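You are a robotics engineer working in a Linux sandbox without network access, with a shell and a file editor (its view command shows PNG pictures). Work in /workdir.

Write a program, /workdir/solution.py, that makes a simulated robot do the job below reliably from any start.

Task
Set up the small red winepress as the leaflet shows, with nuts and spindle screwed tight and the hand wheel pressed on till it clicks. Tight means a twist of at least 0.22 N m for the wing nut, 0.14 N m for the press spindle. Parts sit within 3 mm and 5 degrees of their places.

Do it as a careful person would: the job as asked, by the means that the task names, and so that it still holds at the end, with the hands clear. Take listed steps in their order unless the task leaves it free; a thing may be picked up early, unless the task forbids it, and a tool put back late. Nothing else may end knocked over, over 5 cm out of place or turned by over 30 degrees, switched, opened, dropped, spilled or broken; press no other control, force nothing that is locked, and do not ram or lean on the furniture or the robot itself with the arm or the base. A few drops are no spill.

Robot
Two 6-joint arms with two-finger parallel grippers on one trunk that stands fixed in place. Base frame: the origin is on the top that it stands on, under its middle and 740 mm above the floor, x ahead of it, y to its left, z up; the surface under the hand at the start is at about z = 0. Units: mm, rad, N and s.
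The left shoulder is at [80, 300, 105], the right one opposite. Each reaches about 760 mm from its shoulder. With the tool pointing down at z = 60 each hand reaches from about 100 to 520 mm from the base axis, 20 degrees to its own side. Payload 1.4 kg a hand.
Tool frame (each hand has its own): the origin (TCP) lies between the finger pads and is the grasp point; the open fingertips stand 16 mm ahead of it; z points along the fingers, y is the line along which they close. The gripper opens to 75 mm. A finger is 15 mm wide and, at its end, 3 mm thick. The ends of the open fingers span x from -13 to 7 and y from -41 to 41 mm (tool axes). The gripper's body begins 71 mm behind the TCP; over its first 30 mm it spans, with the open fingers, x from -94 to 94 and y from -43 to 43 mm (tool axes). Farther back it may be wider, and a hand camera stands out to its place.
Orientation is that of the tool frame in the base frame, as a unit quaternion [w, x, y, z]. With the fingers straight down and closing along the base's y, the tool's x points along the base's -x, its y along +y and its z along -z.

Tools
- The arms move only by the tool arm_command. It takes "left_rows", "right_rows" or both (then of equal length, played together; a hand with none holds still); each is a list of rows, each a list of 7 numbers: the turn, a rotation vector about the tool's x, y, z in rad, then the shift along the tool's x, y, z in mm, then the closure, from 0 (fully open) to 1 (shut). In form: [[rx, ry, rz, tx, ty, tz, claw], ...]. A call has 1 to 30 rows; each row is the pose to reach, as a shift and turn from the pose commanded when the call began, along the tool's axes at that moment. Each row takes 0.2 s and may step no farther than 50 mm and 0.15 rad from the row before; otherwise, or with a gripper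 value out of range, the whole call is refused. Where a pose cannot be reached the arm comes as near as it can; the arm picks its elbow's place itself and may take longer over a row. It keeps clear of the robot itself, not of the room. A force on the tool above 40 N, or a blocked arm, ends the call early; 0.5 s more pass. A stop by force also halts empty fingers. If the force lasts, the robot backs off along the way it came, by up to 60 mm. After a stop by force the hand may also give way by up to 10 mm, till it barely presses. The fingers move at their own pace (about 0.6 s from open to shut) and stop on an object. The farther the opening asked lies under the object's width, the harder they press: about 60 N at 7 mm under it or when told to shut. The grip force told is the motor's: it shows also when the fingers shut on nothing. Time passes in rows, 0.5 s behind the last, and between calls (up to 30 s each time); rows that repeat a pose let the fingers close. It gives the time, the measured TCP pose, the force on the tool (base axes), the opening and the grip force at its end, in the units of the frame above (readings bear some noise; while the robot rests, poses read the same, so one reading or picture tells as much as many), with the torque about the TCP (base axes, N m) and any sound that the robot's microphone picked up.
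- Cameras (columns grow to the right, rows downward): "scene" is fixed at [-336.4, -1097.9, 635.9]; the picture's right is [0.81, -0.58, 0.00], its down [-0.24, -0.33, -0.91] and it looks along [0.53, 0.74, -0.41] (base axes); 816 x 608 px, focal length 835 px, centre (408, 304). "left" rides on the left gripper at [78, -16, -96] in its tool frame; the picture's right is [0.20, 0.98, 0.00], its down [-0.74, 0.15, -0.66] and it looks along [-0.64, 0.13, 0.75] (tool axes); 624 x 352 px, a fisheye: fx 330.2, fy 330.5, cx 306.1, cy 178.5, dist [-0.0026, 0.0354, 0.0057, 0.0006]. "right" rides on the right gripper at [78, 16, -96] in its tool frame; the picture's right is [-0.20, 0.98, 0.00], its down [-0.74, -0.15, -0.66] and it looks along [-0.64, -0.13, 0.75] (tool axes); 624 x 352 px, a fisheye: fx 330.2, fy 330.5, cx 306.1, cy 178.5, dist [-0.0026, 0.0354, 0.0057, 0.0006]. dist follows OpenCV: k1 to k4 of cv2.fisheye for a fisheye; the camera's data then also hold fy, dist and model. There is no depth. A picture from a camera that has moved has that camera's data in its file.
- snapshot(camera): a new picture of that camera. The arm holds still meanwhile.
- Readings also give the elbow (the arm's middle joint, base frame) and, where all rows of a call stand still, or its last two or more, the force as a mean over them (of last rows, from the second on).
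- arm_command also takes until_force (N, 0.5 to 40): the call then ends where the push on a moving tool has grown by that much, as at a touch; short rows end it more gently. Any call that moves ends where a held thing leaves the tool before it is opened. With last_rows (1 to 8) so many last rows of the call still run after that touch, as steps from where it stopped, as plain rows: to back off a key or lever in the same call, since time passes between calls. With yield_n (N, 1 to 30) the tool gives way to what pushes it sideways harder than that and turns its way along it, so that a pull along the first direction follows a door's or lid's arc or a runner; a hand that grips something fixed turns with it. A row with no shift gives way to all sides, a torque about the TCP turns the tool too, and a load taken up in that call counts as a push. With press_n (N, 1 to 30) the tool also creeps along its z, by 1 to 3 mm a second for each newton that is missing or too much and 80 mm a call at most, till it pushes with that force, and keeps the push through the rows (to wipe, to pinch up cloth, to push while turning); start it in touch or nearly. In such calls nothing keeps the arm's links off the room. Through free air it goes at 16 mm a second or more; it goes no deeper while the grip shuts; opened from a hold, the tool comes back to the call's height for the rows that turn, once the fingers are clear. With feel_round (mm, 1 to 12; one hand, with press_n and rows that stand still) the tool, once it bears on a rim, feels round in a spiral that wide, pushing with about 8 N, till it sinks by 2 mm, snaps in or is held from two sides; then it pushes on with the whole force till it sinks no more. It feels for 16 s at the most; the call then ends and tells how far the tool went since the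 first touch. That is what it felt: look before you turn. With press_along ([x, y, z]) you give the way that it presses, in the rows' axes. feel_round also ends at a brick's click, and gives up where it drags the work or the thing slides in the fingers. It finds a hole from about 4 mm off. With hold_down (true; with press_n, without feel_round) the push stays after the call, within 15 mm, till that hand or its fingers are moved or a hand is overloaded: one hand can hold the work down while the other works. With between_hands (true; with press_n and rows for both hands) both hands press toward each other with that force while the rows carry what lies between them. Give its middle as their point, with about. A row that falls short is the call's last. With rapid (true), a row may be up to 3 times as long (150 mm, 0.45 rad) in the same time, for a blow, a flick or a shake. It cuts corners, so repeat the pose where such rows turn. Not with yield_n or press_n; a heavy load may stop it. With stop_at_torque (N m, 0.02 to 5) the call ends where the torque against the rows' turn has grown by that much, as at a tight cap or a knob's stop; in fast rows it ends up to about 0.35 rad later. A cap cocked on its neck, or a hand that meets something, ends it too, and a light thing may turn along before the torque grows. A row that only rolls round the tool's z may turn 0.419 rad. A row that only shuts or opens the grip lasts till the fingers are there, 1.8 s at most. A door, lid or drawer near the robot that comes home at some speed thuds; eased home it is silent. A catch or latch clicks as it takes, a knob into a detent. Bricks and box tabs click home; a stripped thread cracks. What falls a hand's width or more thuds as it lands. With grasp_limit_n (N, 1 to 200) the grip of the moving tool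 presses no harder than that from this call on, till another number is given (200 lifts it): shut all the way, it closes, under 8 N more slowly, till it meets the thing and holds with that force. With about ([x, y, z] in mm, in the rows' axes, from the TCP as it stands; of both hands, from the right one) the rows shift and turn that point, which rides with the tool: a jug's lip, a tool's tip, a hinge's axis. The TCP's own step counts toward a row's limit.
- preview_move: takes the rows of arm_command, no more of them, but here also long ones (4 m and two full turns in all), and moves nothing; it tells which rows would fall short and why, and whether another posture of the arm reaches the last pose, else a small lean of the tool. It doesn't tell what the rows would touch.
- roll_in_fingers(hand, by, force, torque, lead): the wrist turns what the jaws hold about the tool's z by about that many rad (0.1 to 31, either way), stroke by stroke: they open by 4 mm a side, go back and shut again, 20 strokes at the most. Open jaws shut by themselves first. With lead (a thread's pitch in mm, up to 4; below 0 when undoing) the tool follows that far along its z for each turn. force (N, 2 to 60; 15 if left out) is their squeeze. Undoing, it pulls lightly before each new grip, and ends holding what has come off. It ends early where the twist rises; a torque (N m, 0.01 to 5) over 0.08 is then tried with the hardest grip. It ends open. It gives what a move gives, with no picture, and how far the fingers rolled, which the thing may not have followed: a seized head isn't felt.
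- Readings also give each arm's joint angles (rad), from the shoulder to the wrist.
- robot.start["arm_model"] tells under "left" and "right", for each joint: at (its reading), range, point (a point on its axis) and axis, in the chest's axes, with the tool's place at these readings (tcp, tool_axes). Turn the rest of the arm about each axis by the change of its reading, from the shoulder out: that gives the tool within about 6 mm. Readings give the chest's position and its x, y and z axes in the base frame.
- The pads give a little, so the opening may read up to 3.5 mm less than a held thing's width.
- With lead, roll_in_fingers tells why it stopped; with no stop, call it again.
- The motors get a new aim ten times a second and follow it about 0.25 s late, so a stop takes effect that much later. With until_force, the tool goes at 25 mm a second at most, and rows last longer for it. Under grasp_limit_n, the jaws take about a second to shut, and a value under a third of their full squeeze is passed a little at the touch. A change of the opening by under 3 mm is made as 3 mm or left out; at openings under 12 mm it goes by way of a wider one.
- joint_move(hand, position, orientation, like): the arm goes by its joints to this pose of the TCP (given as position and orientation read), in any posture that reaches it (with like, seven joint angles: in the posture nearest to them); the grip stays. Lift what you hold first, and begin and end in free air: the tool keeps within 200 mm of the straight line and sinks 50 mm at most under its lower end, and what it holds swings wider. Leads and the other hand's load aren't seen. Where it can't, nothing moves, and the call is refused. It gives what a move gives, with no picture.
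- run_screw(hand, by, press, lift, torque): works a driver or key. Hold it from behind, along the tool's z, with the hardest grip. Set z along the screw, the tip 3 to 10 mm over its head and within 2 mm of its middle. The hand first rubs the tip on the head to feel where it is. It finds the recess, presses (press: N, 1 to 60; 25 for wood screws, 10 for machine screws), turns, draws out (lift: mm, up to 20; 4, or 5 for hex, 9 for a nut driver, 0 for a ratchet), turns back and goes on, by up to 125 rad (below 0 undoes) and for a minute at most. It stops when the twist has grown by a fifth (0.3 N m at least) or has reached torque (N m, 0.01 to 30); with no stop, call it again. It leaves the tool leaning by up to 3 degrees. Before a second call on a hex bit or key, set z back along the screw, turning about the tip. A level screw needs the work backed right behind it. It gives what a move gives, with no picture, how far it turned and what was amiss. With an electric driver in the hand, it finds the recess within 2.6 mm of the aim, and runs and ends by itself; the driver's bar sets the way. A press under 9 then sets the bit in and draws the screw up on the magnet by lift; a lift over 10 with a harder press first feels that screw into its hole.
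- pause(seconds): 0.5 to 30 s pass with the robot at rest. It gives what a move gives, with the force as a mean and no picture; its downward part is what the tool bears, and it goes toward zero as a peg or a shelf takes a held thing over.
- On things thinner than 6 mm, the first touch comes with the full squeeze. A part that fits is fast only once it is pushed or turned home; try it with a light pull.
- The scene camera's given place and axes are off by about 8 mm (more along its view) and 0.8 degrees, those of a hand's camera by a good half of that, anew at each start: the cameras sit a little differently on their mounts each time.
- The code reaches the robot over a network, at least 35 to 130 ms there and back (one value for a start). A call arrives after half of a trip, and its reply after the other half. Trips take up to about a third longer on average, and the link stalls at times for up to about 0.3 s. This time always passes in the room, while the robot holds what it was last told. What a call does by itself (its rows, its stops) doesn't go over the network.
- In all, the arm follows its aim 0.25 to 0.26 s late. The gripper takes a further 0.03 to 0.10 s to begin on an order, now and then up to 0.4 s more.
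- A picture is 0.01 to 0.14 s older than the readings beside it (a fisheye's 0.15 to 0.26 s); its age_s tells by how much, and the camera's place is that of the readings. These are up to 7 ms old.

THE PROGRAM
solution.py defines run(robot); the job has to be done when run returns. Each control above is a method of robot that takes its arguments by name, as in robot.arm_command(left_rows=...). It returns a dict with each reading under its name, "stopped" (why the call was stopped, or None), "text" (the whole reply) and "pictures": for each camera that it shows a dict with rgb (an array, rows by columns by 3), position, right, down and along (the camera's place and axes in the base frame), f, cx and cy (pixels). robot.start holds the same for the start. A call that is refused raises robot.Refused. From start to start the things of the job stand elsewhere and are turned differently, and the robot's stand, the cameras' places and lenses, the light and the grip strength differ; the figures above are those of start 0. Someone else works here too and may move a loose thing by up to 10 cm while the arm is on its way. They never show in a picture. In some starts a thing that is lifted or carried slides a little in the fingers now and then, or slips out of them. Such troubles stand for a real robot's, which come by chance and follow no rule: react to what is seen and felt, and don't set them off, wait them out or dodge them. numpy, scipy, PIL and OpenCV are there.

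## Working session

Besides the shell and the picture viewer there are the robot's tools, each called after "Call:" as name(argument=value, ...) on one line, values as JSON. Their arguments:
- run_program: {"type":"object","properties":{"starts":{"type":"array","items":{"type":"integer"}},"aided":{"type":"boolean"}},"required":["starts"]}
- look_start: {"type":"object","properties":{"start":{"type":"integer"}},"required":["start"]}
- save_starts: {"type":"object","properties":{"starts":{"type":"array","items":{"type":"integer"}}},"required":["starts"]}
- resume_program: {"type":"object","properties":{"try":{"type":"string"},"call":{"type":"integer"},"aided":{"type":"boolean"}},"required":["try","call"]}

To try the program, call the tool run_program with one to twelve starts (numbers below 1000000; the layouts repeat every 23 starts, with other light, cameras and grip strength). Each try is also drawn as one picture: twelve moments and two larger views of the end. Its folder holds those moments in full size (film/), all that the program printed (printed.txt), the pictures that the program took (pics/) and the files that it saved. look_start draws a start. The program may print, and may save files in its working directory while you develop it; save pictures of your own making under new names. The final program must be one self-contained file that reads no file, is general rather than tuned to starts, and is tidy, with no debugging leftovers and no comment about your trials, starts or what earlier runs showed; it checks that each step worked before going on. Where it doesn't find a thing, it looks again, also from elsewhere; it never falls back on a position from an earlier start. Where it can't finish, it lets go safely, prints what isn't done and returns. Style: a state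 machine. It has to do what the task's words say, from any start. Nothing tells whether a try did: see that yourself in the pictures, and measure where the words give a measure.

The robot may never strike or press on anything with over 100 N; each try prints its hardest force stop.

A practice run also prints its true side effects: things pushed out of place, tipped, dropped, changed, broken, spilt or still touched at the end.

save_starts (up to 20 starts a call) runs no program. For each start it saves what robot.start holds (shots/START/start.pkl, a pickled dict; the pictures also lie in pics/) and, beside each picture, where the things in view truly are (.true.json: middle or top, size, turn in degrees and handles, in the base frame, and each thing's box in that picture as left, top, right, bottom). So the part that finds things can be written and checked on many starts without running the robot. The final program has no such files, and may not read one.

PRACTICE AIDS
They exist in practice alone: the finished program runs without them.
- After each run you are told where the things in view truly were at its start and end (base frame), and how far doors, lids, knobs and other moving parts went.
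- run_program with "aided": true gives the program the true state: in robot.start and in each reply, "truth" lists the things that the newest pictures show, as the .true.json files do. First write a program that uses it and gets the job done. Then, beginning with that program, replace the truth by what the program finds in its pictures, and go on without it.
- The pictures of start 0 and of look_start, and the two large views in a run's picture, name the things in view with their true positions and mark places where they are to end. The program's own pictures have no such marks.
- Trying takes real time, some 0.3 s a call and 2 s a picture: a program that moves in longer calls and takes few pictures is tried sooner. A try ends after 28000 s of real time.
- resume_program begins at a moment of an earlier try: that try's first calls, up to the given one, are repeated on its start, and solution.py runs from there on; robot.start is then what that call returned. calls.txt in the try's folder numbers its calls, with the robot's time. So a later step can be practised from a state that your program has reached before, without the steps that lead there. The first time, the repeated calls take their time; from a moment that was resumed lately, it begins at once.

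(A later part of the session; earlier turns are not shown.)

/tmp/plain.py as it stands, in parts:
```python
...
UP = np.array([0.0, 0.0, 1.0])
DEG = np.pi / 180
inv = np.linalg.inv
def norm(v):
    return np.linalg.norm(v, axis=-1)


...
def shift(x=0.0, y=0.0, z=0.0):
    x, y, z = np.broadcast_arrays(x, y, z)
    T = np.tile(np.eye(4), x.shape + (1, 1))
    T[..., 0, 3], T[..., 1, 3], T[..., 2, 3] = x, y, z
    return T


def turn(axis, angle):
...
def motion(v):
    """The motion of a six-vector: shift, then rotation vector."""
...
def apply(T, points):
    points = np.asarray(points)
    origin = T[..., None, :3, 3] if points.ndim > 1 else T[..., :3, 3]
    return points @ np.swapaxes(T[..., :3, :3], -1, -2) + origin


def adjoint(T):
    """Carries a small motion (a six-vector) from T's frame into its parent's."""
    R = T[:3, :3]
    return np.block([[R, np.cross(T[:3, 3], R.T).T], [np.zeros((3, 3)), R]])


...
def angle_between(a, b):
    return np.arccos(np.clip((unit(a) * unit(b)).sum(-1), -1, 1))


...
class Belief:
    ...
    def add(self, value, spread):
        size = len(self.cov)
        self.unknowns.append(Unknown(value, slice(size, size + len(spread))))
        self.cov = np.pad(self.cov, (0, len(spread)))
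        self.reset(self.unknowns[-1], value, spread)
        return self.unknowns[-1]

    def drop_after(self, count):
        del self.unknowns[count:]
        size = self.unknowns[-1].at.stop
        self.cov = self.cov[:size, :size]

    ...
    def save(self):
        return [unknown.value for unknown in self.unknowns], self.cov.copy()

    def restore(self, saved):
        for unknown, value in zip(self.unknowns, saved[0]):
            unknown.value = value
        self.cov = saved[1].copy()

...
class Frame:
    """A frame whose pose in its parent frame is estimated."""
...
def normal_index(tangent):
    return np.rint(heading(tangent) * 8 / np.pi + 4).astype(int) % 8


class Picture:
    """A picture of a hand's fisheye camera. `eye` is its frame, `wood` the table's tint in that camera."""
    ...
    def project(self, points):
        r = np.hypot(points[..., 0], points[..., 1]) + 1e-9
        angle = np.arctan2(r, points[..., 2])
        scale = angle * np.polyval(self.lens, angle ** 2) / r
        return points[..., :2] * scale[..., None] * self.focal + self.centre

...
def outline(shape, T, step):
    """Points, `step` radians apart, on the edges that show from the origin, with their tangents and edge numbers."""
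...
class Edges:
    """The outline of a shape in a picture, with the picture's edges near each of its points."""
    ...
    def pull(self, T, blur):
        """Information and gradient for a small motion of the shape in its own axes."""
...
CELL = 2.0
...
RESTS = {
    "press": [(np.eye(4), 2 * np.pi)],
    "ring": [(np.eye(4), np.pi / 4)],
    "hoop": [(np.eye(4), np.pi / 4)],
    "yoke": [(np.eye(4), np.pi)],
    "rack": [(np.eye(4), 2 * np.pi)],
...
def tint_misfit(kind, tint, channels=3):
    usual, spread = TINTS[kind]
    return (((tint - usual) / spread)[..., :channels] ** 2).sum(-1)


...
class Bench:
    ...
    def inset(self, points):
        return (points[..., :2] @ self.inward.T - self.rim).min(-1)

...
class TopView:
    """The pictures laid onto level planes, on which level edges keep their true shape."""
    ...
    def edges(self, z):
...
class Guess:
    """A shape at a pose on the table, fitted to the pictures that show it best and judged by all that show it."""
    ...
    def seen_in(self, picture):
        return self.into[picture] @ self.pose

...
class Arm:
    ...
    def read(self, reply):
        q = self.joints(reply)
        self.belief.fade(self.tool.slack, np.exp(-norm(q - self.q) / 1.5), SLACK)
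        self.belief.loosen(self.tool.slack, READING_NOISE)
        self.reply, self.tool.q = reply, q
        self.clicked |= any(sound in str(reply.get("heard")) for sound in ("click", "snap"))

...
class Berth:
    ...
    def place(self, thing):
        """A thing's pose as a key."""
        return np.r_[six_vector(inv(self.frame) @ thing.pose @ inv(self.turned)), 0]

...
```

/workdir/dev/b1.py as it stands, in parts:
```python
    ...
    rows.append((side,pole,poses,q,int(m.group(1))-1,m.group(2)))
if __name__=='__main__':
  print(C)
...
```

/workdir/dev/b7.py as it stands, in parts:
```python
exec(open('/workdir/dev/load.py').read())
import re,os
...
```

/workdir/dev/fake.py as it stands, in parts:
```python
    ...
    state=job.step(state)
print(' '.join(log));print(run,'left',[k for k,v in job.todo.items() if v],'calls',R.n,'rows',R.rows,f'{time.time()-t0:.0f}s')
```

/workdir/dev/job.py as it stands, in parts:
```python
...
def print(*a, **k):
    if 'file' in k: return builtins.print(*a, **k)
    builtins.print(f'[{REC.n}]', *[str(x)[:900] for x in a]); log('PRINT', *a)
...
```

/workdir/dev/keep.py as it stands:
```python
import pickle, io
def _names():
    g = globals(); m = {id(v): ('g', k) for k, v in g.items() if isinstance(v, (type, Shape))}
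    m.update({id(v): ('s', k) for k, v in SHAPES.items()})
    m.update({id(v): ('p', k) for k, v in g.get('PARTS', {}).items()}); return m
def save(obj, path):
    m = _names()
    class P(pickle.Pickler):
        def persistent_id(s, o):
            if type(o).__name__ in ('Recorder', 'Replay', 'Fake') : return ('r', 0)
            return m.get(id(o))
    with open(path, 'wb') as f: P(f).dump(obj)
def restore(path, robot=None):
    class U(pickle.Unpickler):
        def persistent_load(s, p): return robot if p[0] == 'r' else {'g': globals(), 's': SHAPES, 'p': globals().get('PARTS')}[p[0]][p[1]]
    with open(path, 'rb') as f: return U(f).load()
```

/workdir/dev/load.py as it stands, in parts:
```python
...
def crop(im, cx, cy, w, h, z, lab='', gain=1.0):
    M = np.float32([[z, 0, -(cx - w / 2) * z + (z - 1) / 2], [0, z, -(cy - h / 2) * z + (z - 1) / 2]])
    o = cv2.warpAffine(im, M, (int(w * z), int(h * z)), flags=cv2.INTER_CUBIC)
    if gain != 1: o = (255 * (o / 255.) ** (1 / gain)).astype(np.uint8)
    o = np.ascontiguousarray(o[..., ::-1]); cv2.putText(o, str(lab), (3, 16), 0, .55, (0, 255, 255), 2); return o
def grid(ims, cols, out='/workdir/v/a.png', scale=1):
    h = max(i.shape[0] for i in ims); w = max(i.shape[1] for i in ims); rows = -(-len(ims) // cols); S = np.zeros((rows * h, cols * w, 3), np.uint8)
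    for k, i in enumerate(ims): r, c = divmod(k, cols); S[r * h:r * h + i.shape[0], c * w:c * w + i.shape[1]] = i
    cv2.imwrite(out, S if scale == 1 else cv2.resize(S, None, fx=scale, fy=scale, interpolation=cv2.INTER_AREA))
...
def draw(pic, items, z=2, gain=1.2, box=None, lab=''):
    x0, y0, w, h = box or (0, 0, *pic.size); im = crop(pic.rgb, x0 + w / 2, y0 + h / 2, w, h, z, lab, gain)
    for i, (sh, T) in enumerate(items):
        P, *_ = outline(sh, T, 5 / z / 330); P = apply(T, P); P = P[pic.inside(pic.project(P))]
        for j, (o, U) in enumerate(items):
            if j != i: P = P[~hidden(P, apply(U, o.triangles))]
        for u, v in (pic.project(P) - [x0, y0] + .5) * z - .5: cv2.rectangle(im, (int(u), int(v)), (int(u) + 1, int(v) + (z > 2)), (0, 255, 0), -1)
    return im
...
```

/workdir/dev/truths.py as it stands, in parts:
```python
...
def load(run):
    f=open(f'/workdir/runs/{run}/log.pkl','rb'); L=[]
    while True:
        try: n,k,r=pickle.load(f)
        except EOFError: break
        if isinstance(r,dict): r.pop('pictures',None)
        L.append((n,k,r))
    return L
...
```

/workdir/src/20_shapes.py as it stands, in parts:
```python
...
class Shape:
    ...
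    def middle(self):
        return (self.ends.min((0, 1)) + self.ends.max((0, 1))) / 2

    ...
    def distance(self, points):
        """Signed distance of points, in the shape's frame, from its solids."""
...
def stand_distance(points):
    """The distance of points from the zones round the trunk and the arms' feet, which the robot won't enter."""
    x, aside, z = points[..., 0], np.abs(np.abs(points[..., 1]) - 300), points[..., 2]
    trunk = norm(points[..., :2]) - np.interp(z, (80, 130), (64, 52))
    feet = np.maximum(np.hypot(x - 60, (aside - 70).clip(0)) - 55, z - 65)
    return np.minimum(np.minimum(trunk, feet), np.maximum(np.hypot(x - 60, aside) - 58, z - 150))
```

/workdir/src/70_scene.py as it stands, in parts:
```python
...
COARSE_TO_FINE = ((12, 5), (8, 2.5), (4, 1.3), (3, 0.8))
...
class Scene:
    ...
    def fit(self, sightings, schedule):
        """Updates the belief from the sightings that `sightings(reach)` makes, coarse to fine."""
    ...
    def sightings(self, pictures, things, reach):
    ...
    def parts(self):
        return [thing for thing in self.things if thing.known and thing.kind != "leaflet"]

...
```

```bash
cd /workdir; for s in 101 102 103 104; do echo == $s; grep -h "LAB\|trouble\|no legs\|not taken" runs/024_start$s/dev.txt | sed 's/  */ /g' | cut -c1-190; done
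```

```text
== 101
[69] LAB wheel from [ 390.68 -103.37 246.32] found True [417.73 -89.97 7. ] [0. 0. 1.] None
[92] LAB plunger from [ 351.23 -151.2 238.93] found False [ 349.98 -151.06 239.79] [-0.43 -0.26 0.86] ([440.0, -270.0, 25.0], -142.0, 112)
[115] LAB stave from [333.97 207.12 174.06] found True [359.17 228.61 6. ] [-0.24 -0.97 0. ] ([315.0, 225.0, 51.0], -65.0, 0)
[140] LAB spindle from [ 407.31 -232.43 216.08] found False [ 406.23 -231.8 215.8 ] [ 0.93 -0.25 0.27] None
[161] LAB beaker from [ 211.96 -196.21 103.23] found False [ 211.87 -196.05 103.24] [-0. 0. 1.] ([232.0, -182.0, 83.0], 13.0, 0)
[184] LAB stave from [286.27 106.74 126.74] found True [354.08 137.77 6. ] [ 0.65 -0.76 0. ] ([263.0, 200.0, 51.0], -65.0, 0)
[207] LAB hoop from [442.29 208. 154.36] found False [440.61 208.64 154.07] [-0.02 -0.01 1. ] ([479.0, 234.0, 23.0], -173.0, 15)
[233] LAB nut from [ 346.37 -216.72 217.06] found False [ 345.34 -215.85 219.1 ] [ 0.25 -0.96 -0.11] ([343.0, -228.0, 15.0], -175.0, 90)
[257] LAB parcel from [ 229.07 -216.91 118.01] found True [ 210.86 -259.8 18. ] [0. 0. 1.] ([212.0, -262.0, 19.0], -179.0, 3)
[282] LAB yoke from [352.37 -25.8 259.31] found True [390.61 14.76 7. ] [0. 0. 1.] ([393.0, 12.0, 14.0], 132.0, 90)
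[306] LAB stave from [246.09 7.84 222.33] found True [329.27 17.23 6. ] [ 0.35 -0.94 0. ] ([337.0, 13.0, 11.0], -90.0, 84)
[332] LAB ring from [306.29 -9.71 152.89] found False [306.29 -9.71 152.89] [-0.03 0.04 1. ] ([301.0, -8.0, 52.0], -161.0, 46)
[337] not taken wheel
[361] LAB stave from [278.92 85.04 153.66] found True [401.35 83.57 6. ] [-0.99 -0.16 0. ] ([263.0, 200.0, 51.0], -65.0, 0)
[383] LAB stave from [313.59 189.13 129.74] found False [313.47 189.7 131.73] [-0.01 0.01 1. ] ([263.0, 200.0, 51.0], -65.0, 0)
[387] not taken nut
== 102
[68] LAB stave from [329.72 -61.9 177.16] found True [225.34 -91.56 13. ] [ 0.02 -1. 0. ] ([245.0, -74.0, 13.0], -169.0, 90)
[71] not taken nut
[94] LAB wheel from [ 254.42 -476.54 22.94] found True [ 255.45 -477.59 7. ] [0. 0. 1.] None
[110] LAB plunger from [ 361.43 -111.1 222.38] found False [ 359.71 -110.68 221.78] [-0.27 -0.29 0.92] ([367.0, -102.0, 94.0], 22.0, 0)
[133] LAB stave from [281.69 -37.16 290.31] found True [203.18 78.62 6. ] [ 0.01 -1. 0. ] ([299.0, -17.0, 13.0], -161.0, 90)
[155] LAB spindle from [ 447.59 -190.14 234.64] found True [ 501.28 -189.04 11.44] [-0.96 -0.27 0.12] None
[173] LAB beaker from [ 232.49 -303.87 63.8 ] found False [ 234.45 -304.48 65.52] [-0.01 -0.02 1. ] ([205.0, -281.0, 25.0], 15.0, 88)
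[197] LAB stave from [307.79 -31.87 210.29] found True [221.82 5.38 13. ] [ 0.01 -1. 0. ] ([300.0, -18.0, 13.0], -148.0, 90)
[222] LAB hoop from [433.13 4.67 205.93] found False [432.81 3.94 207.73] [-0.04 0.03 1. ] ([439.0, 9.0, 19.0], 65.0, 8)
[229] trouble nut the right arm is held back
[255] LAB parcel from [ 478.09 -300.13 119.75] found True [ 509.37 -324.92 18. ] [0. 0. 1.] ([503.0, -324.0, 18.0], 77.0, 0)
[279] LAB yoke from [368.48 38.25 126.5 ] found True [356.47 61.66 7. ] [0. 0. 1.] ([357.0, 64.0, 7.0], -176.0, 0)
[303] LAB stave from [330.17 24.99 141.58] found False [330.57 24.55 142.98] [-0.01 0.01 1. ] ([300.0, -18.0, 13.0], -114.0, 90)
[328] LAB ring from [288.57 5.2 116.18] found False [288.11 4.54 116.46] [-0.03 0.03 1. ] ([280.0, 9.0, 34.0], -111.0, 4)
[356] LAB wheel from [ 351.93 -225.72 254.68] found True [ 404.64 -294.44 7. ] [0. 0. 1.] None
[382] LAB spindle from [ 472.85 -150.9 245.14] found True [ 567.33 -265.2 11.44] [-0.57 0.82 0.12] None
[405] LAB stave from [283.41 69.5 145.61] found True [126.91 70.87 6. ] [-0.94 0.33 0. ] ([260.0, 59.0, 20.0], -82.0, 90)
== 103
[64] LAB nut from [ 308.17 -135.27 217.38] found False [ 307.99 -135.55 216.8 ] [-0.65 -0.76 0.01] ([264.0, -105.0, 15.0], -103.0, 90)
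[87] LAB wheel from [ 405.44 -282.93 208.06] found True [ 422.18 -306.8 7. ] [0. 0. 1.] None
[109] LAB plunger from [ 493.5 -386.82 200.2 ] found False [ 492.85 -386.85 201.59] [ 0.01 -0.01 1. ] ([533.0, -386.0, 48.0], -125.0, 45)
[133] LAB stave from [353.29 90.4 162.57] found True [259.38 64.26 13. ] [ 0.29 -0.96 0. ] ([371.0, 145.0, 51.0], -90.0, 0)
[137] not taken spindle
[160] LAB beaker from [ 264.88 -319.42 49.57] found True [ 263.9 -322.46 20. ] [0. 0. 1.] ([273.0, -317.0, 20.0], 93.0, 0)
[184] LAB stave from [312.62 -16.26 138.92] found True [331.85 -6.19 6. ] [-0.18 -0.98 0. ] ([337.0, -4.0, 6.0], 170.0, 90)
[207] LAB hoop from [526.29 64.61 176.39] found False [525.3 65.16 177.96] [-0.13 -0.03 0.99] ([560.0, 117.0, 21.0], -62.0, 12)
[211] not taken nut
[235] LAB parcel from [ 273.58 -368.8 107.99] found False [ 273.76 -368.69 108.39] [-0.01 -0.01 1. ] ([282.0, -422.0, 18.0], -151.0, 0)
[258] LAB yoke from [314.56 -37.44 280.97] found False [314.8 -38.47 280.61] [-0.49 -0.3 0.82] ([271.0, -5.0, 21.0], -156.0, 86)
[282] LAB stave from [430.55 -91.42 177.5 ] found True [ 449.15 -135.04 6. ] [ 0.37 -0.93 0. ] ([456.0, -129.0, 6.0], -158.0, 90)
[307] LAB ring from [426.19 -50. 106.05] found False [426.76 -50.52 107. ] [-0.03 0.03 1. ] ([445.0, -47.0, 18.0], -104.0, 7)
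[311] not taken wheel
[337] LAB stave from [420.28 75.81 174.24] found False [420.9 75.08 175.95] [-0.36 0.17 0.92] ([382.0, 165.0, 32.0], -1.0, 90)
[361] LAB stave from [341.07 75.28 129.9 ] found False [341.89 73.89 129.83] [-0.02 0.01 1. ] ([330.0, 143.0, 71.0], -96.0, 0)
== 104
[69] LAB wheel from [438.95 -88.29 239.29] found True [465.17 -88.45 7. ] [0. 0. 1.] None
[91] LAB plunger from [ 404.88 -179.51 197.37] found False [ 404.88 -179.51 197.37] [-0.1 -0.12 0.99] ([475.0, -165.0, 25.0], 85.0, 112)
[114] LAB stave from [296.95 73.49 143.06] found True [374.68 118.38 6. ] [-0.95 -0.3 0. ] ([306.0, 152.0, 51.0], -82.0, 0)
[139] LAB spindle from [ 492.78 -145.96 165.82] found False [ 493.01 -145.85 168.17] [-0.84 0.53 -0.13] None
[163] LAB beaker from [ 268.63 -232.59 103.98] found True [ 282.77 -279.35 20. ] [0. 0. 1.] ([278.0, -284.0, 20.0], 34.0, 0)
[188] LAB stave from [359.37 142.75 227.14] found True [293.98 116.32 6. ] [0.95 0.32 0. ] ([364.0, 160.0, 51.0], -82.0, 0)
[210] LAB hoop from [363.83 125.39 178.19] found False [362.04 125.83 179.72] [-0.03 0.02 1. ] ([427.0, 57.0, 21.0], 173.0, 168)
[214] not taken nut
[238] LAB parcel from [ 309.14 -282.72 112.62] found True [ 302.49 -339.11 18. ] [0. 0. 1.] ([296.0, -344.0, 18.0], 142.0, 0)
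[246] trouble yoke the left arm is held back
[270] LAB stave from [338.88 82.94 175.56] found False [341.85 79.44 179.33] [-0.03 0.02 1. ] ([306.0, 153.0, 51.0], -82.0, 0)
[295] LAB ring from [437.47 30.84 139. ] found False [437. 30.71 147.01] [-0.05 0.04 1. ] ([465.0, -18.0, 24.0], -41.0, 13)
[302] trouble wheel the right arm is held back
[323] LAB stave from [359.98 -88.47 143.5 ] found False [359.98 -88.47 143.5 ] [-0.23 0.32 0.92] ([448.0, -33.0, 36.0], 74.0, 126)
[345] LAB stave from [301.69 159.92 192.73] found False [302.93 159.05 195.08] [ 0.12 -0.12 0.99] ([295.0, 161.0, 71.0], -79.0, 15)
[369] LAB nut from [ 439.16 -257.26 256.87] found True [ 497.65 -376.15 7.25] [-0.77 -0.35 -0.53] ([533.0, -276.0, 7.0], -156.0, 121)
```

```bash
cd /workdir; for d in runs/0{14,15,16,18,19,20,21,22}_*; do printf "%s carries %s slips %s | " $(basename $d) $(grep -c "took True" $d/dev.txt) $(grep -c "left the tool" $d/calls.txt); done | fold -w 200; echo; head -5 runs/022_start5/calls.txt | cut -c1-300; grep -n "left the tool" runs/0{18,19,20}*/printed.txt | head
```

```text
014_start10 carries 0 slips 0 | 014_start15 carries 0 slips 0 | 014_start2 carries 0 slips 0 | 014_start21 carries 0 slips 0 | 014_start40 carries 0 slips 0 | 014_start6 carries 0 slips 0 | 015_start0
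 carries 0 slips 0 | 015_start2 carries 0 slips 0 | 015_start21 carries 0 slips 0 | 015_start6 carries 0 slips 0 | 016_start21 carries 0 slips 0 | 018_start0 carries 0 slips 0 | 018_start1 carries 0 s
lips 0 | 018_start13 carries 0 slips 0 | 018_start21 carries 0 slips 0 | 018_start3 carries 0 slips 0 | 018_start5 carries 0 slips 0 | 018_start7 carries 0 slips 0 | 018_start9 carries 0 slips 0 | 019
_start10 carries 10 slips 0 | 019_start11 carries 2 slips 0 | 019_start12 carries 10 slips 0 | 019_start14 carries 14 slips 0 | 019_start2 carries 11 slips 0 | 019_start4 carries 12 slips 0 | 019_star
t6 carries 16 slips 0 | 019_start8 carries 12 slips 0 | 020_start10 carries 0 slips 0 | 020_start11 carries 0 slips 0 | 020_start12 carries 0 slips 0 | 020_start14 carries 0 slips 0 | 020_start15 carr
ies 0 slips 0 | 020_start16 carries 0 slips 0 | 020_start17 carries 0 slips 0 | 020_start2 carries 0 slips 0 | 020_start4 carries 0 slips 0 | 020_start5 carries 0 slips 0 | 020_start6 carries 0 slips 
0 | 020_start8 carries 0 slips 0 | 021_start10 carries 20 slips 0 | 021_start11 carries 0 slips  | 021_start12 carries 19 slips 0 | 021_start14 carries 0 slips  | 021_start15 carries 22 slips 0 | 021_
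start16 carries 20 slips 0 | 021_start17 carries 18 slips 0 | 021_start2 carries 20 slips 0 | 021_start4 carries 21 slips 0 | 021_start5 carries 11 slips 0 | 021_start6 carries 0 slips  | 021_start8 c
arries 20 slips 0 | 022_start10 carries 21 slips 0 | 022_start11 carries 19 slips 0 | 022_start14 carries 20 slips 0 | 022_start18 carries 18 slips 0 | 022_start19 carries 21 slips 0 | 022_start20 car
ries 19 slips 0 | 022_start22 carries 18 slips 0 | 022_start5 carries 11 slips 0 | 022_start6 carries 17 slips 0 | 
1 0.8 s joint_move
2 4.8 s arm_command
3 5.6 s joint_move
4 9.6 s arm_command
5 13.3 s arm_command
runs/018_start0/printed.txt:3:STOPPED 933 arm_command stopped in row 5 (right hand): the held thing left the tool; the commanded pose is now the measured one
runs/018_start0/printed.txt:4:[933] INSERT: the right arm stopped short: stopped in row 5 (right hand): the held thing left the tool; the commanded pose is now the measured one
runs/018_start7/printed.txt:6:STOPPED 975 arm_command stopped in row 15 (right hand): the held thing left the tool; the commanded pose is now the measured one
runs/018_start7/printed.txt:7:[975] INSERT: the right arm stopped short: stopped in row 15 (right hand): the held thing left the tool; the commanded pose is now the measured one
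runs/018_start9/printed.txt:1:STOPPED 477 arm_command stopped in row 9 (left hand): the held thing left the tool; the commanded pose is now the measured one
runs/018_start9/printed.txt:2:[477] INSERT: the left arm stopped short: stopped in row 9 (left hand): the held thing left the tool; the commanded pose is now the measured one
runs/019_start10/printed.txt:4:STOPPED 365 arm_command stopped in row 15 (left hand): the held thing left the tool; the commanded pose is now the measured one
runs/019_start10/printed.txt:5:[365] INSERT: the left arm stopped short: stopped in row 15 (left hand): the held thing left the tool; the commanded pose is now the measured onegrep: runs/021_start11/calls.txt: No such file or directory
grep: runs/021_start14/calls.txt: No such file or directory
grep: runs/021_start6/calls.txt: No such file or directory
```

```bash
cd /workdir; cat > dev/labload.py <<'E'
exec(open('/workdir/dev/load.py').read())
import os,re
def mkpic(t):
    rgb,pose,local,opening,wood,focal,centre,lens=t
    return Picture(dict(rgb=rgb,f=focal[0],fy=focal[1],cx=centre[0],cy=centre[1],dist=lens[:-1][::-1]),types.SimpleNamespace(pose=pose,local=types.SimpleNamespace(value=local)),opening,wood)
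def cases(pat='024_*'):
    return sorted(glob.glob(f'/workdir/runs/{pat}/ck/*.pkl'))
def case(f):
    job,k,at,pics,truths=restore(f); thing=job.scene.things[k]
    return job,thing,at,[mkpic(p) for p in pics],truths
def name(f): return f.split('start')[1].replace('/ck/','_')[:-4]
def true_of(f,thing,truths,job):
    """the true entries of this kind that no known thing accounts for"""
    sc=job.scene; out=[]
    for tr in truths[::-1]:
        for t in tr:
            if thing.kind==t['name'].split()[-1] and not any(o.known and o.kind==thing.kind and norm(o.middle-t['centre'])<22 for o in sc.things) and not any(norm(np.array(t['centre'])-u['centre'])<3 for u in out): out.append(t)
    return out
E
cat > dev/l1.py <<'E'
exec(open('/workdir/dev/labload.py').read())
ims=[]
for f in cases(sys.argv[1]):
    job,thing,at,pics,truths=case(f)
    print(name(f),thing.kind,at.round(),[(t['centre'],t['tilt']) for t in true_of(f,thing,truths,job)])
    ims.append(crop(pics[0].rgb,312,176,624,352,0.8,name(f)+' '+thing.kind,1.15))
grid(ims,4)
E
python3 dev/l1.py 024_start101
```

```text
101_0069 wheel [ 391. -103.  246.] []
101_0092 plunger [ 351. -151.  239.] [([440.0, -270.0, 25.0], 112)]
101_0115 stave [334. 207. 174.] [([369.0, 221.0, 6.0], 90)]
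101_0140 spindle [ 407. -232.  216.] []
101_0161 beaker [ 212. -196.  103.] [([232.0, -182.0, 83.0], 0)]
101_0184 stave [286. 107. 127.] [([364.0, 131.0, 6.0], 90)]
101_0207 hoop [442. 208. 154.] [([479.0, 234.0, 23.0], 15)]
101_0233 nut [ 346. -217.  217.] [([343.0, -228.0, 15.0], 90)]
101_0257 parcel [ 229. -217.  118.] [([212.0, -262.0, 19.0], 3)]
101_0282 yoke [352. -26. 259.] [([393.0, 12.0, 14.0], 90)]
101_0306 stave [246.   8. 222.] [([337.0, 13.0, 11.0], 84)]
101_0332 ring [306. -10. 153.] [([301.0, -8.0, 52.0], 46)]
101_0361 stave [279.  85. 154.] [([408.0, 77.0, 6.0], 90), ([369.0, 8.0, 12.0], 82)]
101_0383 stave [314. 189. 130.] [([320.0, 163.0, 16.0], 99), ([369.0, 8.0, 12.0], 82)]
```

View /workdir/v/a.png

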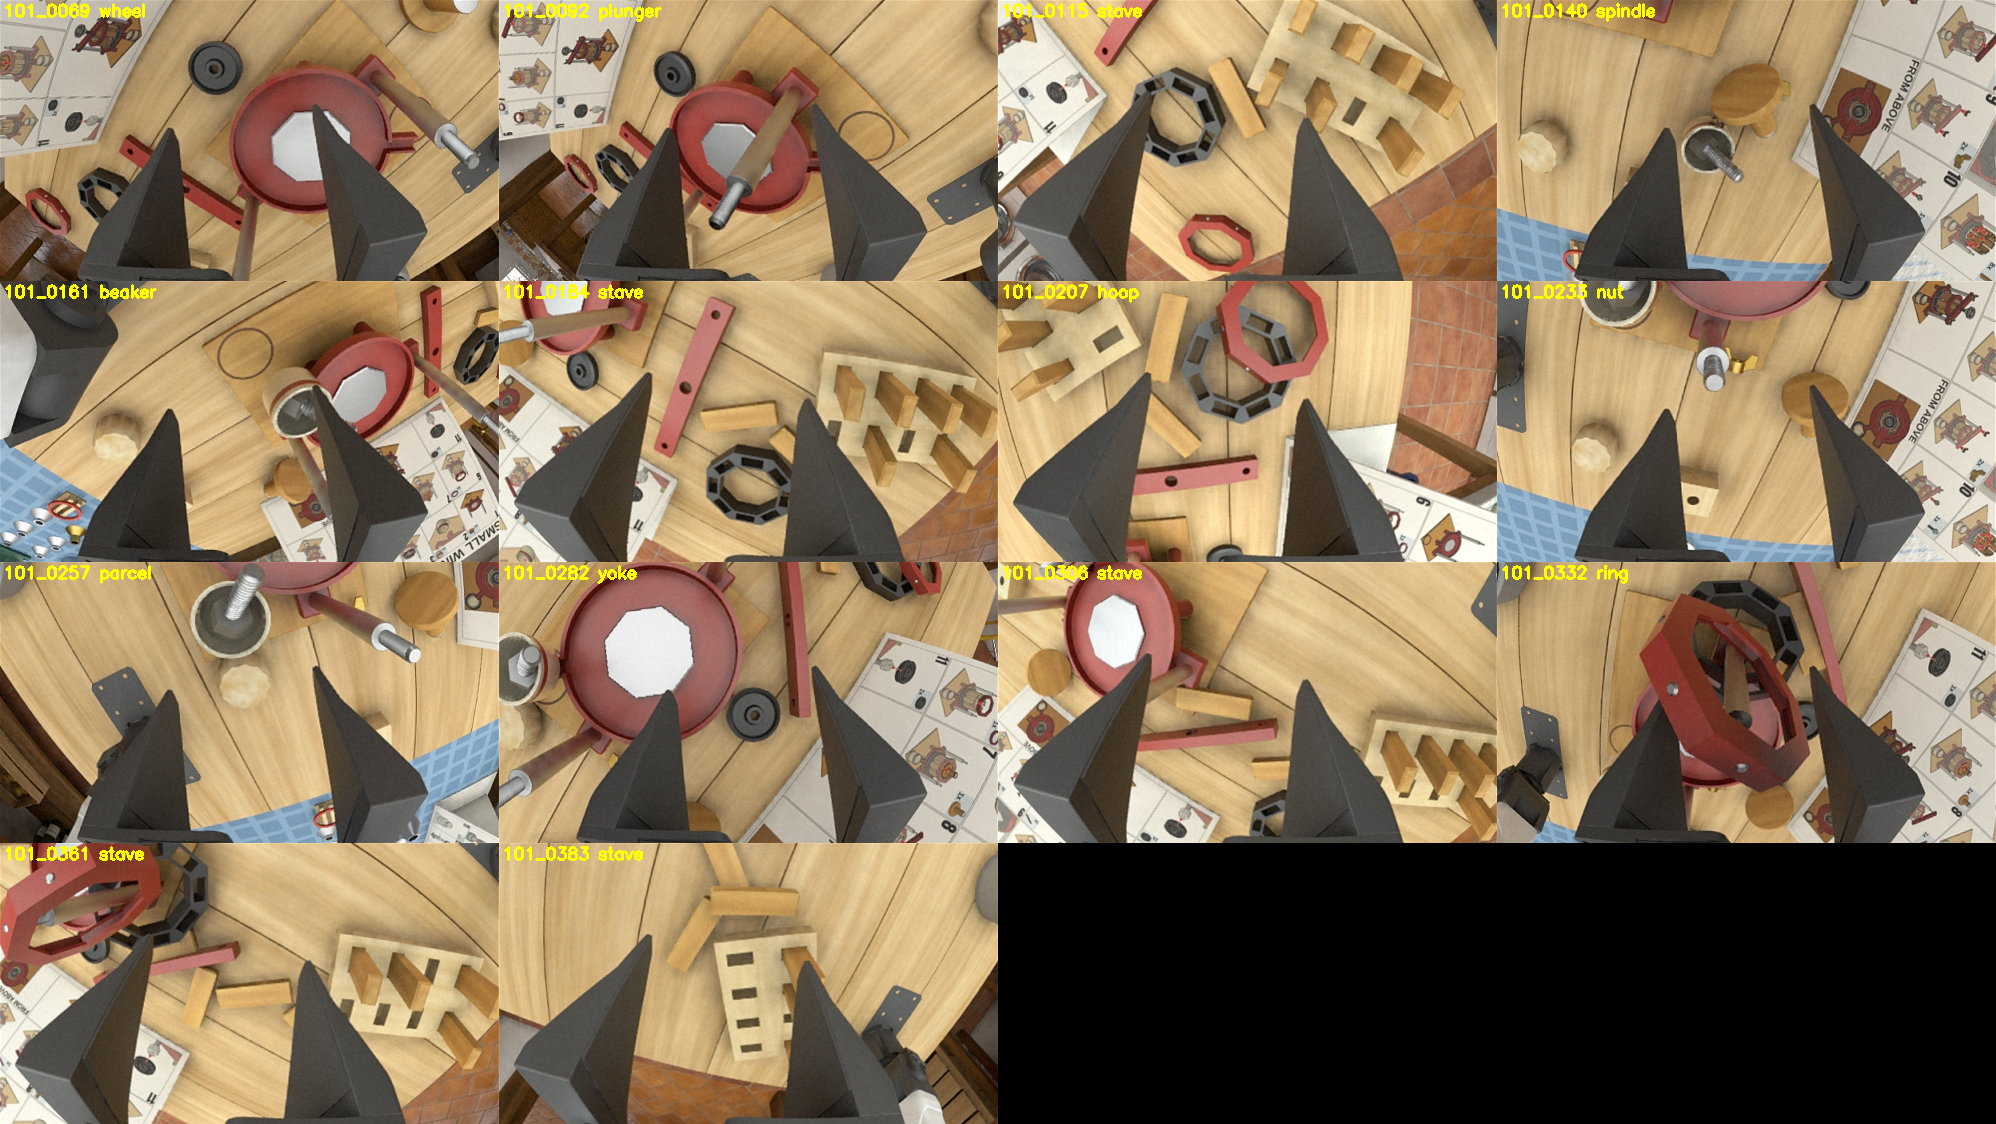

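```bash
cd /workdir; cat > dev/l2.py <<'E'
exec(open('/workdir/dev/labload.py').read())
SECTOR={'stave':2,'yoke':2,'nut':2,'hoop':8,'ring':8}
def tumbles(kind,shape):
    out=[]
    top=90 if kind in('stave','yoke','ring','parcel') else 180
    for tilt in np.arange(0,top+1,18)*DEG:
        sector=2*np.pi/SECTOR.get(kind,99)
        n=max(1,int(round(sector*np.sin(tilt)/(20*DEG))))
        for az in np.arange(n)*sector/n:
            R=turn(0,tilt)@turn(2,az); m=apply(R,shape.middle)
            out.append(shift(-m[0],-m[1],-apply(R,shape.ends.reshape(-1,3))[:,2].min())@R)
    return out
def cands(self, kind, shape, rest, period, allowed, count):
        far = turn(0, np.pi) @ shift(z=-3000) @ rest
        points, tangents, _ = outline(shape, far, 2 / 3000)
        chosen = np.linspace(0, len(points) - 1, min(len(points), 70)).astype(int)
        points, tangents = apply(rest, points[chosen]), tangents[chosen] @ rest[:3, :3].T
        levels = np.array([6, 11, 16, 22, 26, 33, 39, 48, 60, 66, 80, 96, 167, 192])
        levels = levels[np.abs(points[:, 2:] - levels).argmin(1)]
        rows, columns = self.grid.shape[:2]
        skin = apply(rest, shape.skin[::8])
        paint = np.exp(-tint_misfit(kind, self.paint, 2) / 2) * 20 * len(points) / len(skin)
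        paint = np.pad(np.int16(paint), self.MARGIN)
        best, best_yaw = np.zeros((rows, columns), np.int16), np.zeros((rows, columns), np.float32)
        for yaw in np.linspace(0, period, int(period * norm(points[:, :2]).mean() / 2.5) + 2)[:-1]:
            score = np.zeros((rows, columns), np.int16)
            cells = np.rint(apply(turn(2, yaw), points)[:, :2] / CELL).astype(int) + self.MARGIN
            for (i, j), k, z in zip(cells, normal_index(apply(turn(2, yaw), tangents)), levels):
                score += self.edges(z)[k][i:i + rows, j:j + columns]
            for i, j in np.rint(apply(turn(2, yaw), skin)[:, :2] / CELL).astype(int) + self.MARGIN:
                score += paint[i:i + rows, j:j + columns]
            best_yaw[score > best] = yaw
            np.maximum(best, score, out=best)
        poses, best = [], best * allowed
        for _ in range(count):
            i, j = np.unravel_index(best.argmax(), best.shape)
            poses.append((best[i,j]/len(points),shift(*self.grid[i, j] - [1, 1, 0]) @ turn(2, best_yaw[i, j]) @ rest))
            best[max(0, i - 6):i + 7, max(0, j - 6):j + 7] = 0
        return poses
def align(sc,pics):
    """as if the scene had been fitted while the arm stood there"""
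    n=len(sc.belief.unknowns); saved=sc.belief.save()
    for p in pics:
        fr=Frame(sc.belief,None,sc.belief.add(p.eye.pose,[1.5,1.5,1.5,.006,.006,.006])); old=p.eye; p.eye=fr
        sc.fit(lambda reach: sc.sightings([p],sc.parts(),reach),COARSE_TO_FINE)
        p.eye=types.SimpleNamespace(pose=fr.pose,local=old.local)
    sc.belief.drop_after(n)
def blank(sc,p):
    m=np.ones(p.rgb.shape[:2],np.float32)
    for sg in sc.sightings([p],[t for t in sc.things if t.known],1):
        if sg.edges.count:
            along=sg.edges.across[:,::-1]*[2.5,-2.5]
            cv2.polylines(m,np.int32(np.stack([sg.edges.uv-along,sg.edges.uv+along],1)*8),False,0,4,shift=3)
    return m
class Free(Guess):
    def __init__(s,kind,shape,pose,pictures,screens,free=True):
        s.screens,s.free=screens,free; Guess.__init__(s,kind,shape,pose,pictures)
    def outlines(self, pictures, reach):
        found = (Edges(picture, self.shape, self.seen_in(picture), [picture.gripper]+self.screens(picture,self), reach) for picture in pictures)
        return [edges for edges in found if edges.count > 8]
    def slide(self, found, blur):
        if not self.free: return Guess.slide(self,found,blur)
        frame = shift(*self.middle)
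        ways = adjoint(inv(self.pose) @ frame)
        H, g = map(sum, zip(*(edges.pull(self.seen_in(edges.picture), blur) for edges in found)))
        step = np.linalg.solve(ways.T @ H @ ways + np.diag([0.05]*3+[30]*3), ways.T @ g)
        self.pose = frame @ motion(step) @ inv(frame) @ self.pose
def search(sc,thing,pics,place,N=30):
    kind,shape=thing.kind,thing.shape
    known=[t for t in sc.things if t.known]
    tri={p:[(apply(inv(p.eye.pose),t.middle),t.shape.radius,apply(inv(p.eye.pose)@t.pose,t.shape.triangles)) for t in known] for p in pics}
    def screens(p,g):
        m=apply(g.into[p],g.middle)
        return [T for c,r,T in tri[p] if angle_between(m,c)<np.arcsin(min(1,r/norm(c)))+shape.radius/norm(m)]
    top=TopView(pics,place[:2]+[[-200],[200]])
    masks=[blank(sc,p) for p in pics]
    if BLANK:
        top.masks=[a*b for a,b in zip(top.masks,masks)]
        for p,m in zip(pics,masks): p.gx*=m[...,None]; p.gy*=m[...,None]
    grid=top.grid
    base=(sc.bench.inset(grid)>-70)&(stand_distance(grid+4*UP)>3)
    L=[]
    for rest,period,free in [(r,p,False) for r,p in RESTS[kind]]+[(shift(z=z)@r,2*np.pi,True) for r in tumbles(kind,shape) for z in (2,22)]:
        mid=apply(rest,shape.middle); allowed=base&(sc.distance(grid+mid[2]*UP,5)>0)
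        for s,pose in cands(top,kind,shape,rest,period,allowed,4): L.append((s,pose,free))
    def plausible(pose,free):
        d=sc.distance(apply(pose,shape.skin),20)
        return np.percentile(d,10)>-8
    L=[l for l in L if plausible(*l[1:])]
    L.sort(key=lambda l:-l[0])
    L=[l for l in L if not l[2]][:6]+[l for l in L if l[2]][:N]
    G=[]
    for k,(s,pose,free) in enumerate(L):
        g=Free(kind,shape,pose,pics,screens,free); g.rank,g.score=k,s; G.append(g)
        pts=apply(g.pose,shape.skin); g.low=apply(g.pose,shape.ends.reshape(-1,3))[:,2].min(); g.gap=sc.distance(pts,30).min()
    return G
BLANK=int(os.environ.get('BLANK',1))
if __name__=='__main__':
  ims=[]
  for f in [f for pat in sys.argv[1:] for f in cases(pat)]:
    job,thing,at,pics,truths=case(f); sc=job.scene; t0=time.time()
    if os.environ.get('KIND',thing.kind)!=thing.kind: continue
    align(sc,pics); G=search(sc,thing,pics,at*[1,1,0]); G.sort(key=lambda g:-g.merit)
    print(name(f),thing.kind,[(t['centre'],t['tilt']) for t in true_of(f,thing,truths,job)],f'{time.time()-t0:.0f}s',flush=True)
    shown=[]
    for g in G:
        if any(norm(g.middle-h.middle)<25 and g.free==h.free for h in shown): continue
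        shown.append(g); print(f'    {"free" if g.free else "flat"} #{g.rank} {g.score:.0f} merit {g.merit:.2f} sup {g.support:.2f} at',g.middle.round(),f'tilt {angle_between(g.pose[:3,2],UP)/DEG:.0f} low {g.low:.0f} gap {g.gap:.0f}')
        if len(shown)>2: break
    if G:
        g=G[0]; p=max(pics,key=lambda p:Edges(p,g.shape,g.seen_in(p),[p.gripper],1).count); u,v=p.project(apply(g.into[p],g.middle))
        ims.append(draw(p,[(g.shape,g.seen_in(p))],1.6,box=(int(u)-100,int(v)-85,200,170),lab=f'{name(f)} {g.merit:.2f}'))
  grid(ims,6,os.environ.get('OUT','/workdir/v/a.png'))
E
export OMP_NUM_THREADS=1 OPENBLAS_NUM_THREADS=1; (OUT=v/a.png timeout 560 python3 dev/l2.py 024_start101 > /tmp/a1.txt 2>&1 & OUT=v/b.png timeout 560 python3 dev/l2.py 024_start104 > /tmp/a2.txt 2>&1; wait); cat /tmp/a1.txt /tmp/a2.txt | sed 's/  */ /g'
```

```text
101_0069 wheel [] 4s
 free #2 56 merit 0.81 sup 0.81 at [418. -90. 7.] tilt 179 low -0 gap 12
 flat #0 52 merit 0.73 sup 0.74 at [418. -90. 7.] tilt 0 low 0 gap 13
 free #29 29 merit 0.30 sup 0.31 at [407. -75. 29.] tilt 111 low 0 gap 12
101_0092 plunger [([440.0, -270.0, 25.0], 112)] 5s
 free #5 27 merit 0.58 sup 0.62 at [ 440. -264. 23.] tilt 112 low -3 gap 2
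 free #4 28 merit 0.14 sup 0.21 at [ 515. -245. 74.] tilt 87 low 35 gap -10
 free #16 24 merit 0.12 sup 0.14 at [ 207. -206. 34.] tilt 156 low -2 gap -4
101_0115 stave [([369.0, 221.0, 6.0], 90)] 7s
 flat #0 55 merit 0.68 sup 0.70 at [359. 228. 6.] tilt 90 low -0 gap 9
 free #6 54 merit 0.67 sup 0.68 at [359. 228. 6.] tilt 91 low -0 gap 7
 free #31 33 merit 0.39 sup 0.41 at [365. 254. 7.] tilt 91 low 0 gap 8
101_0140 spindle [] 3s
 free #23 24 merit 0.22 sup 0.24 at [ 506. -167. 9.] tilt 86 low -5 gap -14
 free #28 24 merit 0.15 sup 0.16 at [ 400. -339. 32.] tilt 63 low 8 gap -8
 free #25 24 merit 0.14 sup 0.16 at [ 504. -195. 26.] tilt 104 low 6 gap -8
101_0161 beaker [([232.0, -182.0, 83.0], 0)] 3s
 free #18 23 merit 0.36 sup 0.45 at [ 131. -305. 29.] tilt 69 low -2 gap 30
 free #17 23 merit 0.33 sup 0.43 at [ 121. -292. 58.] tilt 69 low 27 gap 30
 free #13 24 merit 0.17 sup 0.25 at [ 125. -250. 42.] tilt 71 low 12 gap 30
101_0184 stave [([364.0, 131.0, 6.0], 90)] 7s
 free #7 41 merit 0.70 sup 0.72 at [355. 138. 6.] tilt 90 low -0 gap 8
 flat #0 49 merit 0.68 sup 0.71 at [356. 136. 6.] tilt 90 low -0 gap 10
 free #34 26 merit 0.20 sup 0.29 at [166. 247. -1.] tilt 90 low -9 gap 4
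101_0207 hoop [([479.0, 234.0, 23.0], 15)] 6s
 free #4 38 merit 0.66 sup 0.67 at [470. 242. 23.] tilt 15 low 0 gap 1
 flat #0 32 merit 0.25 sup 0.26 at [473. 241. 8.] tilt 0 low 0 gap -8
 free #18 22 merit 0.10 sup 0.17 at [454. 249. 59.] tilt 129 low 5 gap -7
101_0233 nut [([343.0, -228.0, 15.0], 90)] 8s
 free #12 25 merit 0.40 sup 0.46 at [ 341. -224. 15.] tilt 90 low 7 gap 1
 flat #1 26 merit 0.16 sup 0.23 at [ 343. -227. 8.] tilt 90 low 0 gap -3
 free #23 23 merit 0.09 sup 0.18 at [ 168. -127. 14.] tilt 92 low -5 gap 3
101_0257 parcel [([212.0, -262.0, 19.0], 3)] 3s
 free #4 41 merit 0.30 sup 0.31 at [ 211. -260. 18.] tilt 2 low -1 gap 2
 free #10 33 merit 0.28 sup 0.29 at [ 79. -176. 22.] tilt 83 low -8 gap 30
 flat #0 38 merit 0.28 sup 0.29 at [ 211. -261. 18.] tilt 0 low 0 gap 1
101_0282 yoke [([393.0, 12.0, 14.0], 90)] 11s
 free #4 38 merit 0.83 sup 0.85 at [387. 18. 14.] tilt 91 low -0 gap 15
 free #10 31 merit 0.69 sup 0.71 at [417. -14. 13.] tilt 90 low -3 gap 7
 free #16 28 merit 0.53 sup 0.56 at [410. 11. 3.] tilt 63 low -13 gap 11
101_0306 stave [([337.0, 13.0, 11.0], 84)] 8s
 free #6 47 merit 0.56 sup 0.59 at [330. 19. 11.] tilt 83 low -1 gap -0
 free #20 31 merit 0.41 sup 0.41 at [319. 46. 8.] tilt 96 low -3 gap -5
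 flat #0 43 merit 0.32 sup 0.36 at [330. 18. 6.] tilt 90 low -0 gap -3
101_0332 ring [([301.0, -8.0, 52.0], 46)] 5s
 free #20 19 merit 0.13 sup 0.15 at [312. -1. 56.] tilt 56 low -1 gap -6
 free #16 20 merit 0.01 sup 0.12 at [347. -11. 79.] tilt 92 low 22 gap 6
 free #12 21 merit 0.00 sup 0.10 at [343. -3. 55.] tilt 91 low -2 gap -5
101_0361 stave [([408.0, 77.0, 6.0], 90), ([369.0, 8.0, 12.0], 82)] 7s
 free #6 46 merit 0.54 sup 0.55 at [401. 83. 5.] tilt 91 low -1 gap -2
 flat #0 51 merit 0.51 sup 0.53 at [401. 83. 6.] tilt 90 low -0 gap -1
 free #35 29 merit 0.35 sup 0.36 at [374. 79. 7.] tilt 93 low -2 gap -7
101_0383 stave [([320.0, 163.0, 16.0], 99), ([369.0, 8.0, 12.0], 82)] 7s
 free #6 35 merit 0.47 sup 0.51 at [311. 168. 15.] tilt 82 low 1 gap 0
 flat #1 32 merit 0.22 sup 0.25 at [309. 168. 6.] tilt 90 low -0 gap -5
 free #34 26 merit 0.19 sup 0.26 at [163. 347. 17.] tilt 70 low -3 gap -5
104_0069 wheel [] 4s
 free #1 51 merit 0.73 sup 0.76 at [466. -88. 7.] tilt 180 low -1 gap 8
 flat #0 48 merit 0.69 sup 0.72 at [465. -89. 7.] tilt 0 low 0 gap 8
 free #11 31 merit 0.24 sup 0.26 at [457. -72. 31.] tilt 162 low 17 gap 4
104_0091 plunger [([475.0, -165.0, 25.0], 112)] 4s
 free #4 26 merit 0.48 sup 0.52 at [ 476. -152. 24.] tilt 111 low -2 gap 13
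 free #17 24 merit 0.09 sup 0.11 at [ 276. -205. 57.] tilt 142 low 23 gap -1
 flat #2 19 merit 0.05 sup 0.07 at [ 259. -190. 33.] tilt 0 low 0 gap -3
104_0114 stave [([386.0, 109.0, 6.0], 90)] 8s
 free #12 43 merit 0.64 sup 0.68 at [375. 118. 6.] tilt 91 low -1 gap 6
 flat #0 59 merit 0.63 sup 0.66 at [375. 118. 6.] tilt 90 low -0 gap 6
 free #15 42 merit 0.34 sup 0.38 at [384. 120. 32.] tilt 51 low -0 gap 11
104_0139 spindle [] 3s
 free #33 21 merit 0.23 sup 0.25 at [ 566. -268. 7.] tilt 95 low -11 gap -15
 flat #2 21 merit 0.19 sup 0.21 at [ 562. -266. 11.] tilt 83 low -2 gap -12
 free #7 26 merit 0.17 sup 0.20 at [ 560. -104. 61.] tilt 2 low 22 gap -1
104_0163 beaker [([278.0, -284.0, 20.0], 0)] 4s
 free #4 64 merit 0.62 sup 0.63 at [ 282. -279. 20.] tilt 1 low -0 gap 26
 flat #0 60 merit 0.58 sup 0.62 at [ 282. -279. 20.] tilt 0 low 0 gap 25
 free #8 42 merit 0.22 sup 0.23 at [ 278. -276. 51.] tilt 162 low 23 gap 30
104_0188 stave [([305.0, 109.0, 6.0], 90)] 7s
 free #9 37 merit 0.46 sup 0.49 at [295. 116. 7.] tilt 90 low 1 gap 2
 flat #0 43 merit 0.42 sup 0.45 at [295. 116. 6.] tilt 90 low -0 gap 2
 free #30 29 merit 0.22 sup 0.24 at [324. 125. 10.] tilt 84 low -1 gap -1
104_0210 hoop [([427.0, 57.0, 21.0], 168)] 7s
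 free #4 32 merit 0.32 sup 0.32 at [422. 69. 12.] tilt 176 low -1 gap -7
 flat #0 25 merit 0.19 sup 0.19 at [417. 70. 8.] tilt 0 low 0 gap -5
 free #21 22 merit 0.17 sup 0.20 at [402. 69. 30.] tilt 3 low 19 gap 7
104_0238 parcel [([296.0, -344.0, 18.0], 0)] 3s
 free #4 42 merit 0.36 sup 0.40 at [ 302. -339. 17.] tilt 0 low -2 gap 7
 flat #0 42 merit 0.32 sup 0.36 at [ 302. -339. 18.] tilt 0 low 0 gap 8
 free #33 26 merit 0.24 sup 0.24 at [ 436. -241. 33.] tilt 52 low 2 gap 7
104_0270 stave [([282.0, -31.0, 13.0], 90)] 8s
 free #18 26 merit 0.32 sup 0.37 at [274. -34. 4.] tilt 88 low -6 gap -3
 free #23 25 merit 0.30 sup 0.38 at [197. 109. 13.] tilt 90 low -1 gap 30
 free #35 24 merit 0.23 sup 0.31 at [210. 239. 15.] tilt 90 low 0 gap 28
104_0295 ring [([465.0, -18.0, 24.0], 13)] 4s
 free #2 30 merit 0.55 sup 0.60 at [460. -6. 25.] tilt 13 low 1 gap -0
 flat #0 32 merit 0.16 sup 0.22 at [464. -8. 11.] tilt 0 low 0 gap -2
 free #9 22 merit -0.11 sup 0.06 at [543. -18. 63.] tilt 33 low 23 gap -10
104_0323 stave [([282.0, -31.0, 13.0], 90), ([448.0, -33.0, 36.0], 126)] 5s
 flat #0 0 merit -0.17 sup 0.00 at [ 159. -289. 45.] tilt 0 low 0 gap 30
 flat #4 0 merit -0.17 sup 0.00 at [ 159. -289. 6.] tilt 90 low -0 gap 30
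 free #6 0 merit -0.17 sup 0.00 at [ 159. -289. 47.] tilt 0 low 2 gap 30
Traceback (most recent call last):
 File "/workdir/dev/l2.py", line 111, in <module>
 g=G[0]; p=max(pics,key=lambda p:Edges(p,g.shape,g.seen_in(p),[p.gripper],1).count); u,v=p.project(apply(g.into[p],g.middle))
 ~~~^^^^^^^^^^^^^^^^^^^^^^^^^^^^^^^^^^^^^^^^^^^^^^^^^^^^^^^^^^^^^^^^^^^^^
ValueError: max() iterable argument is empty
```

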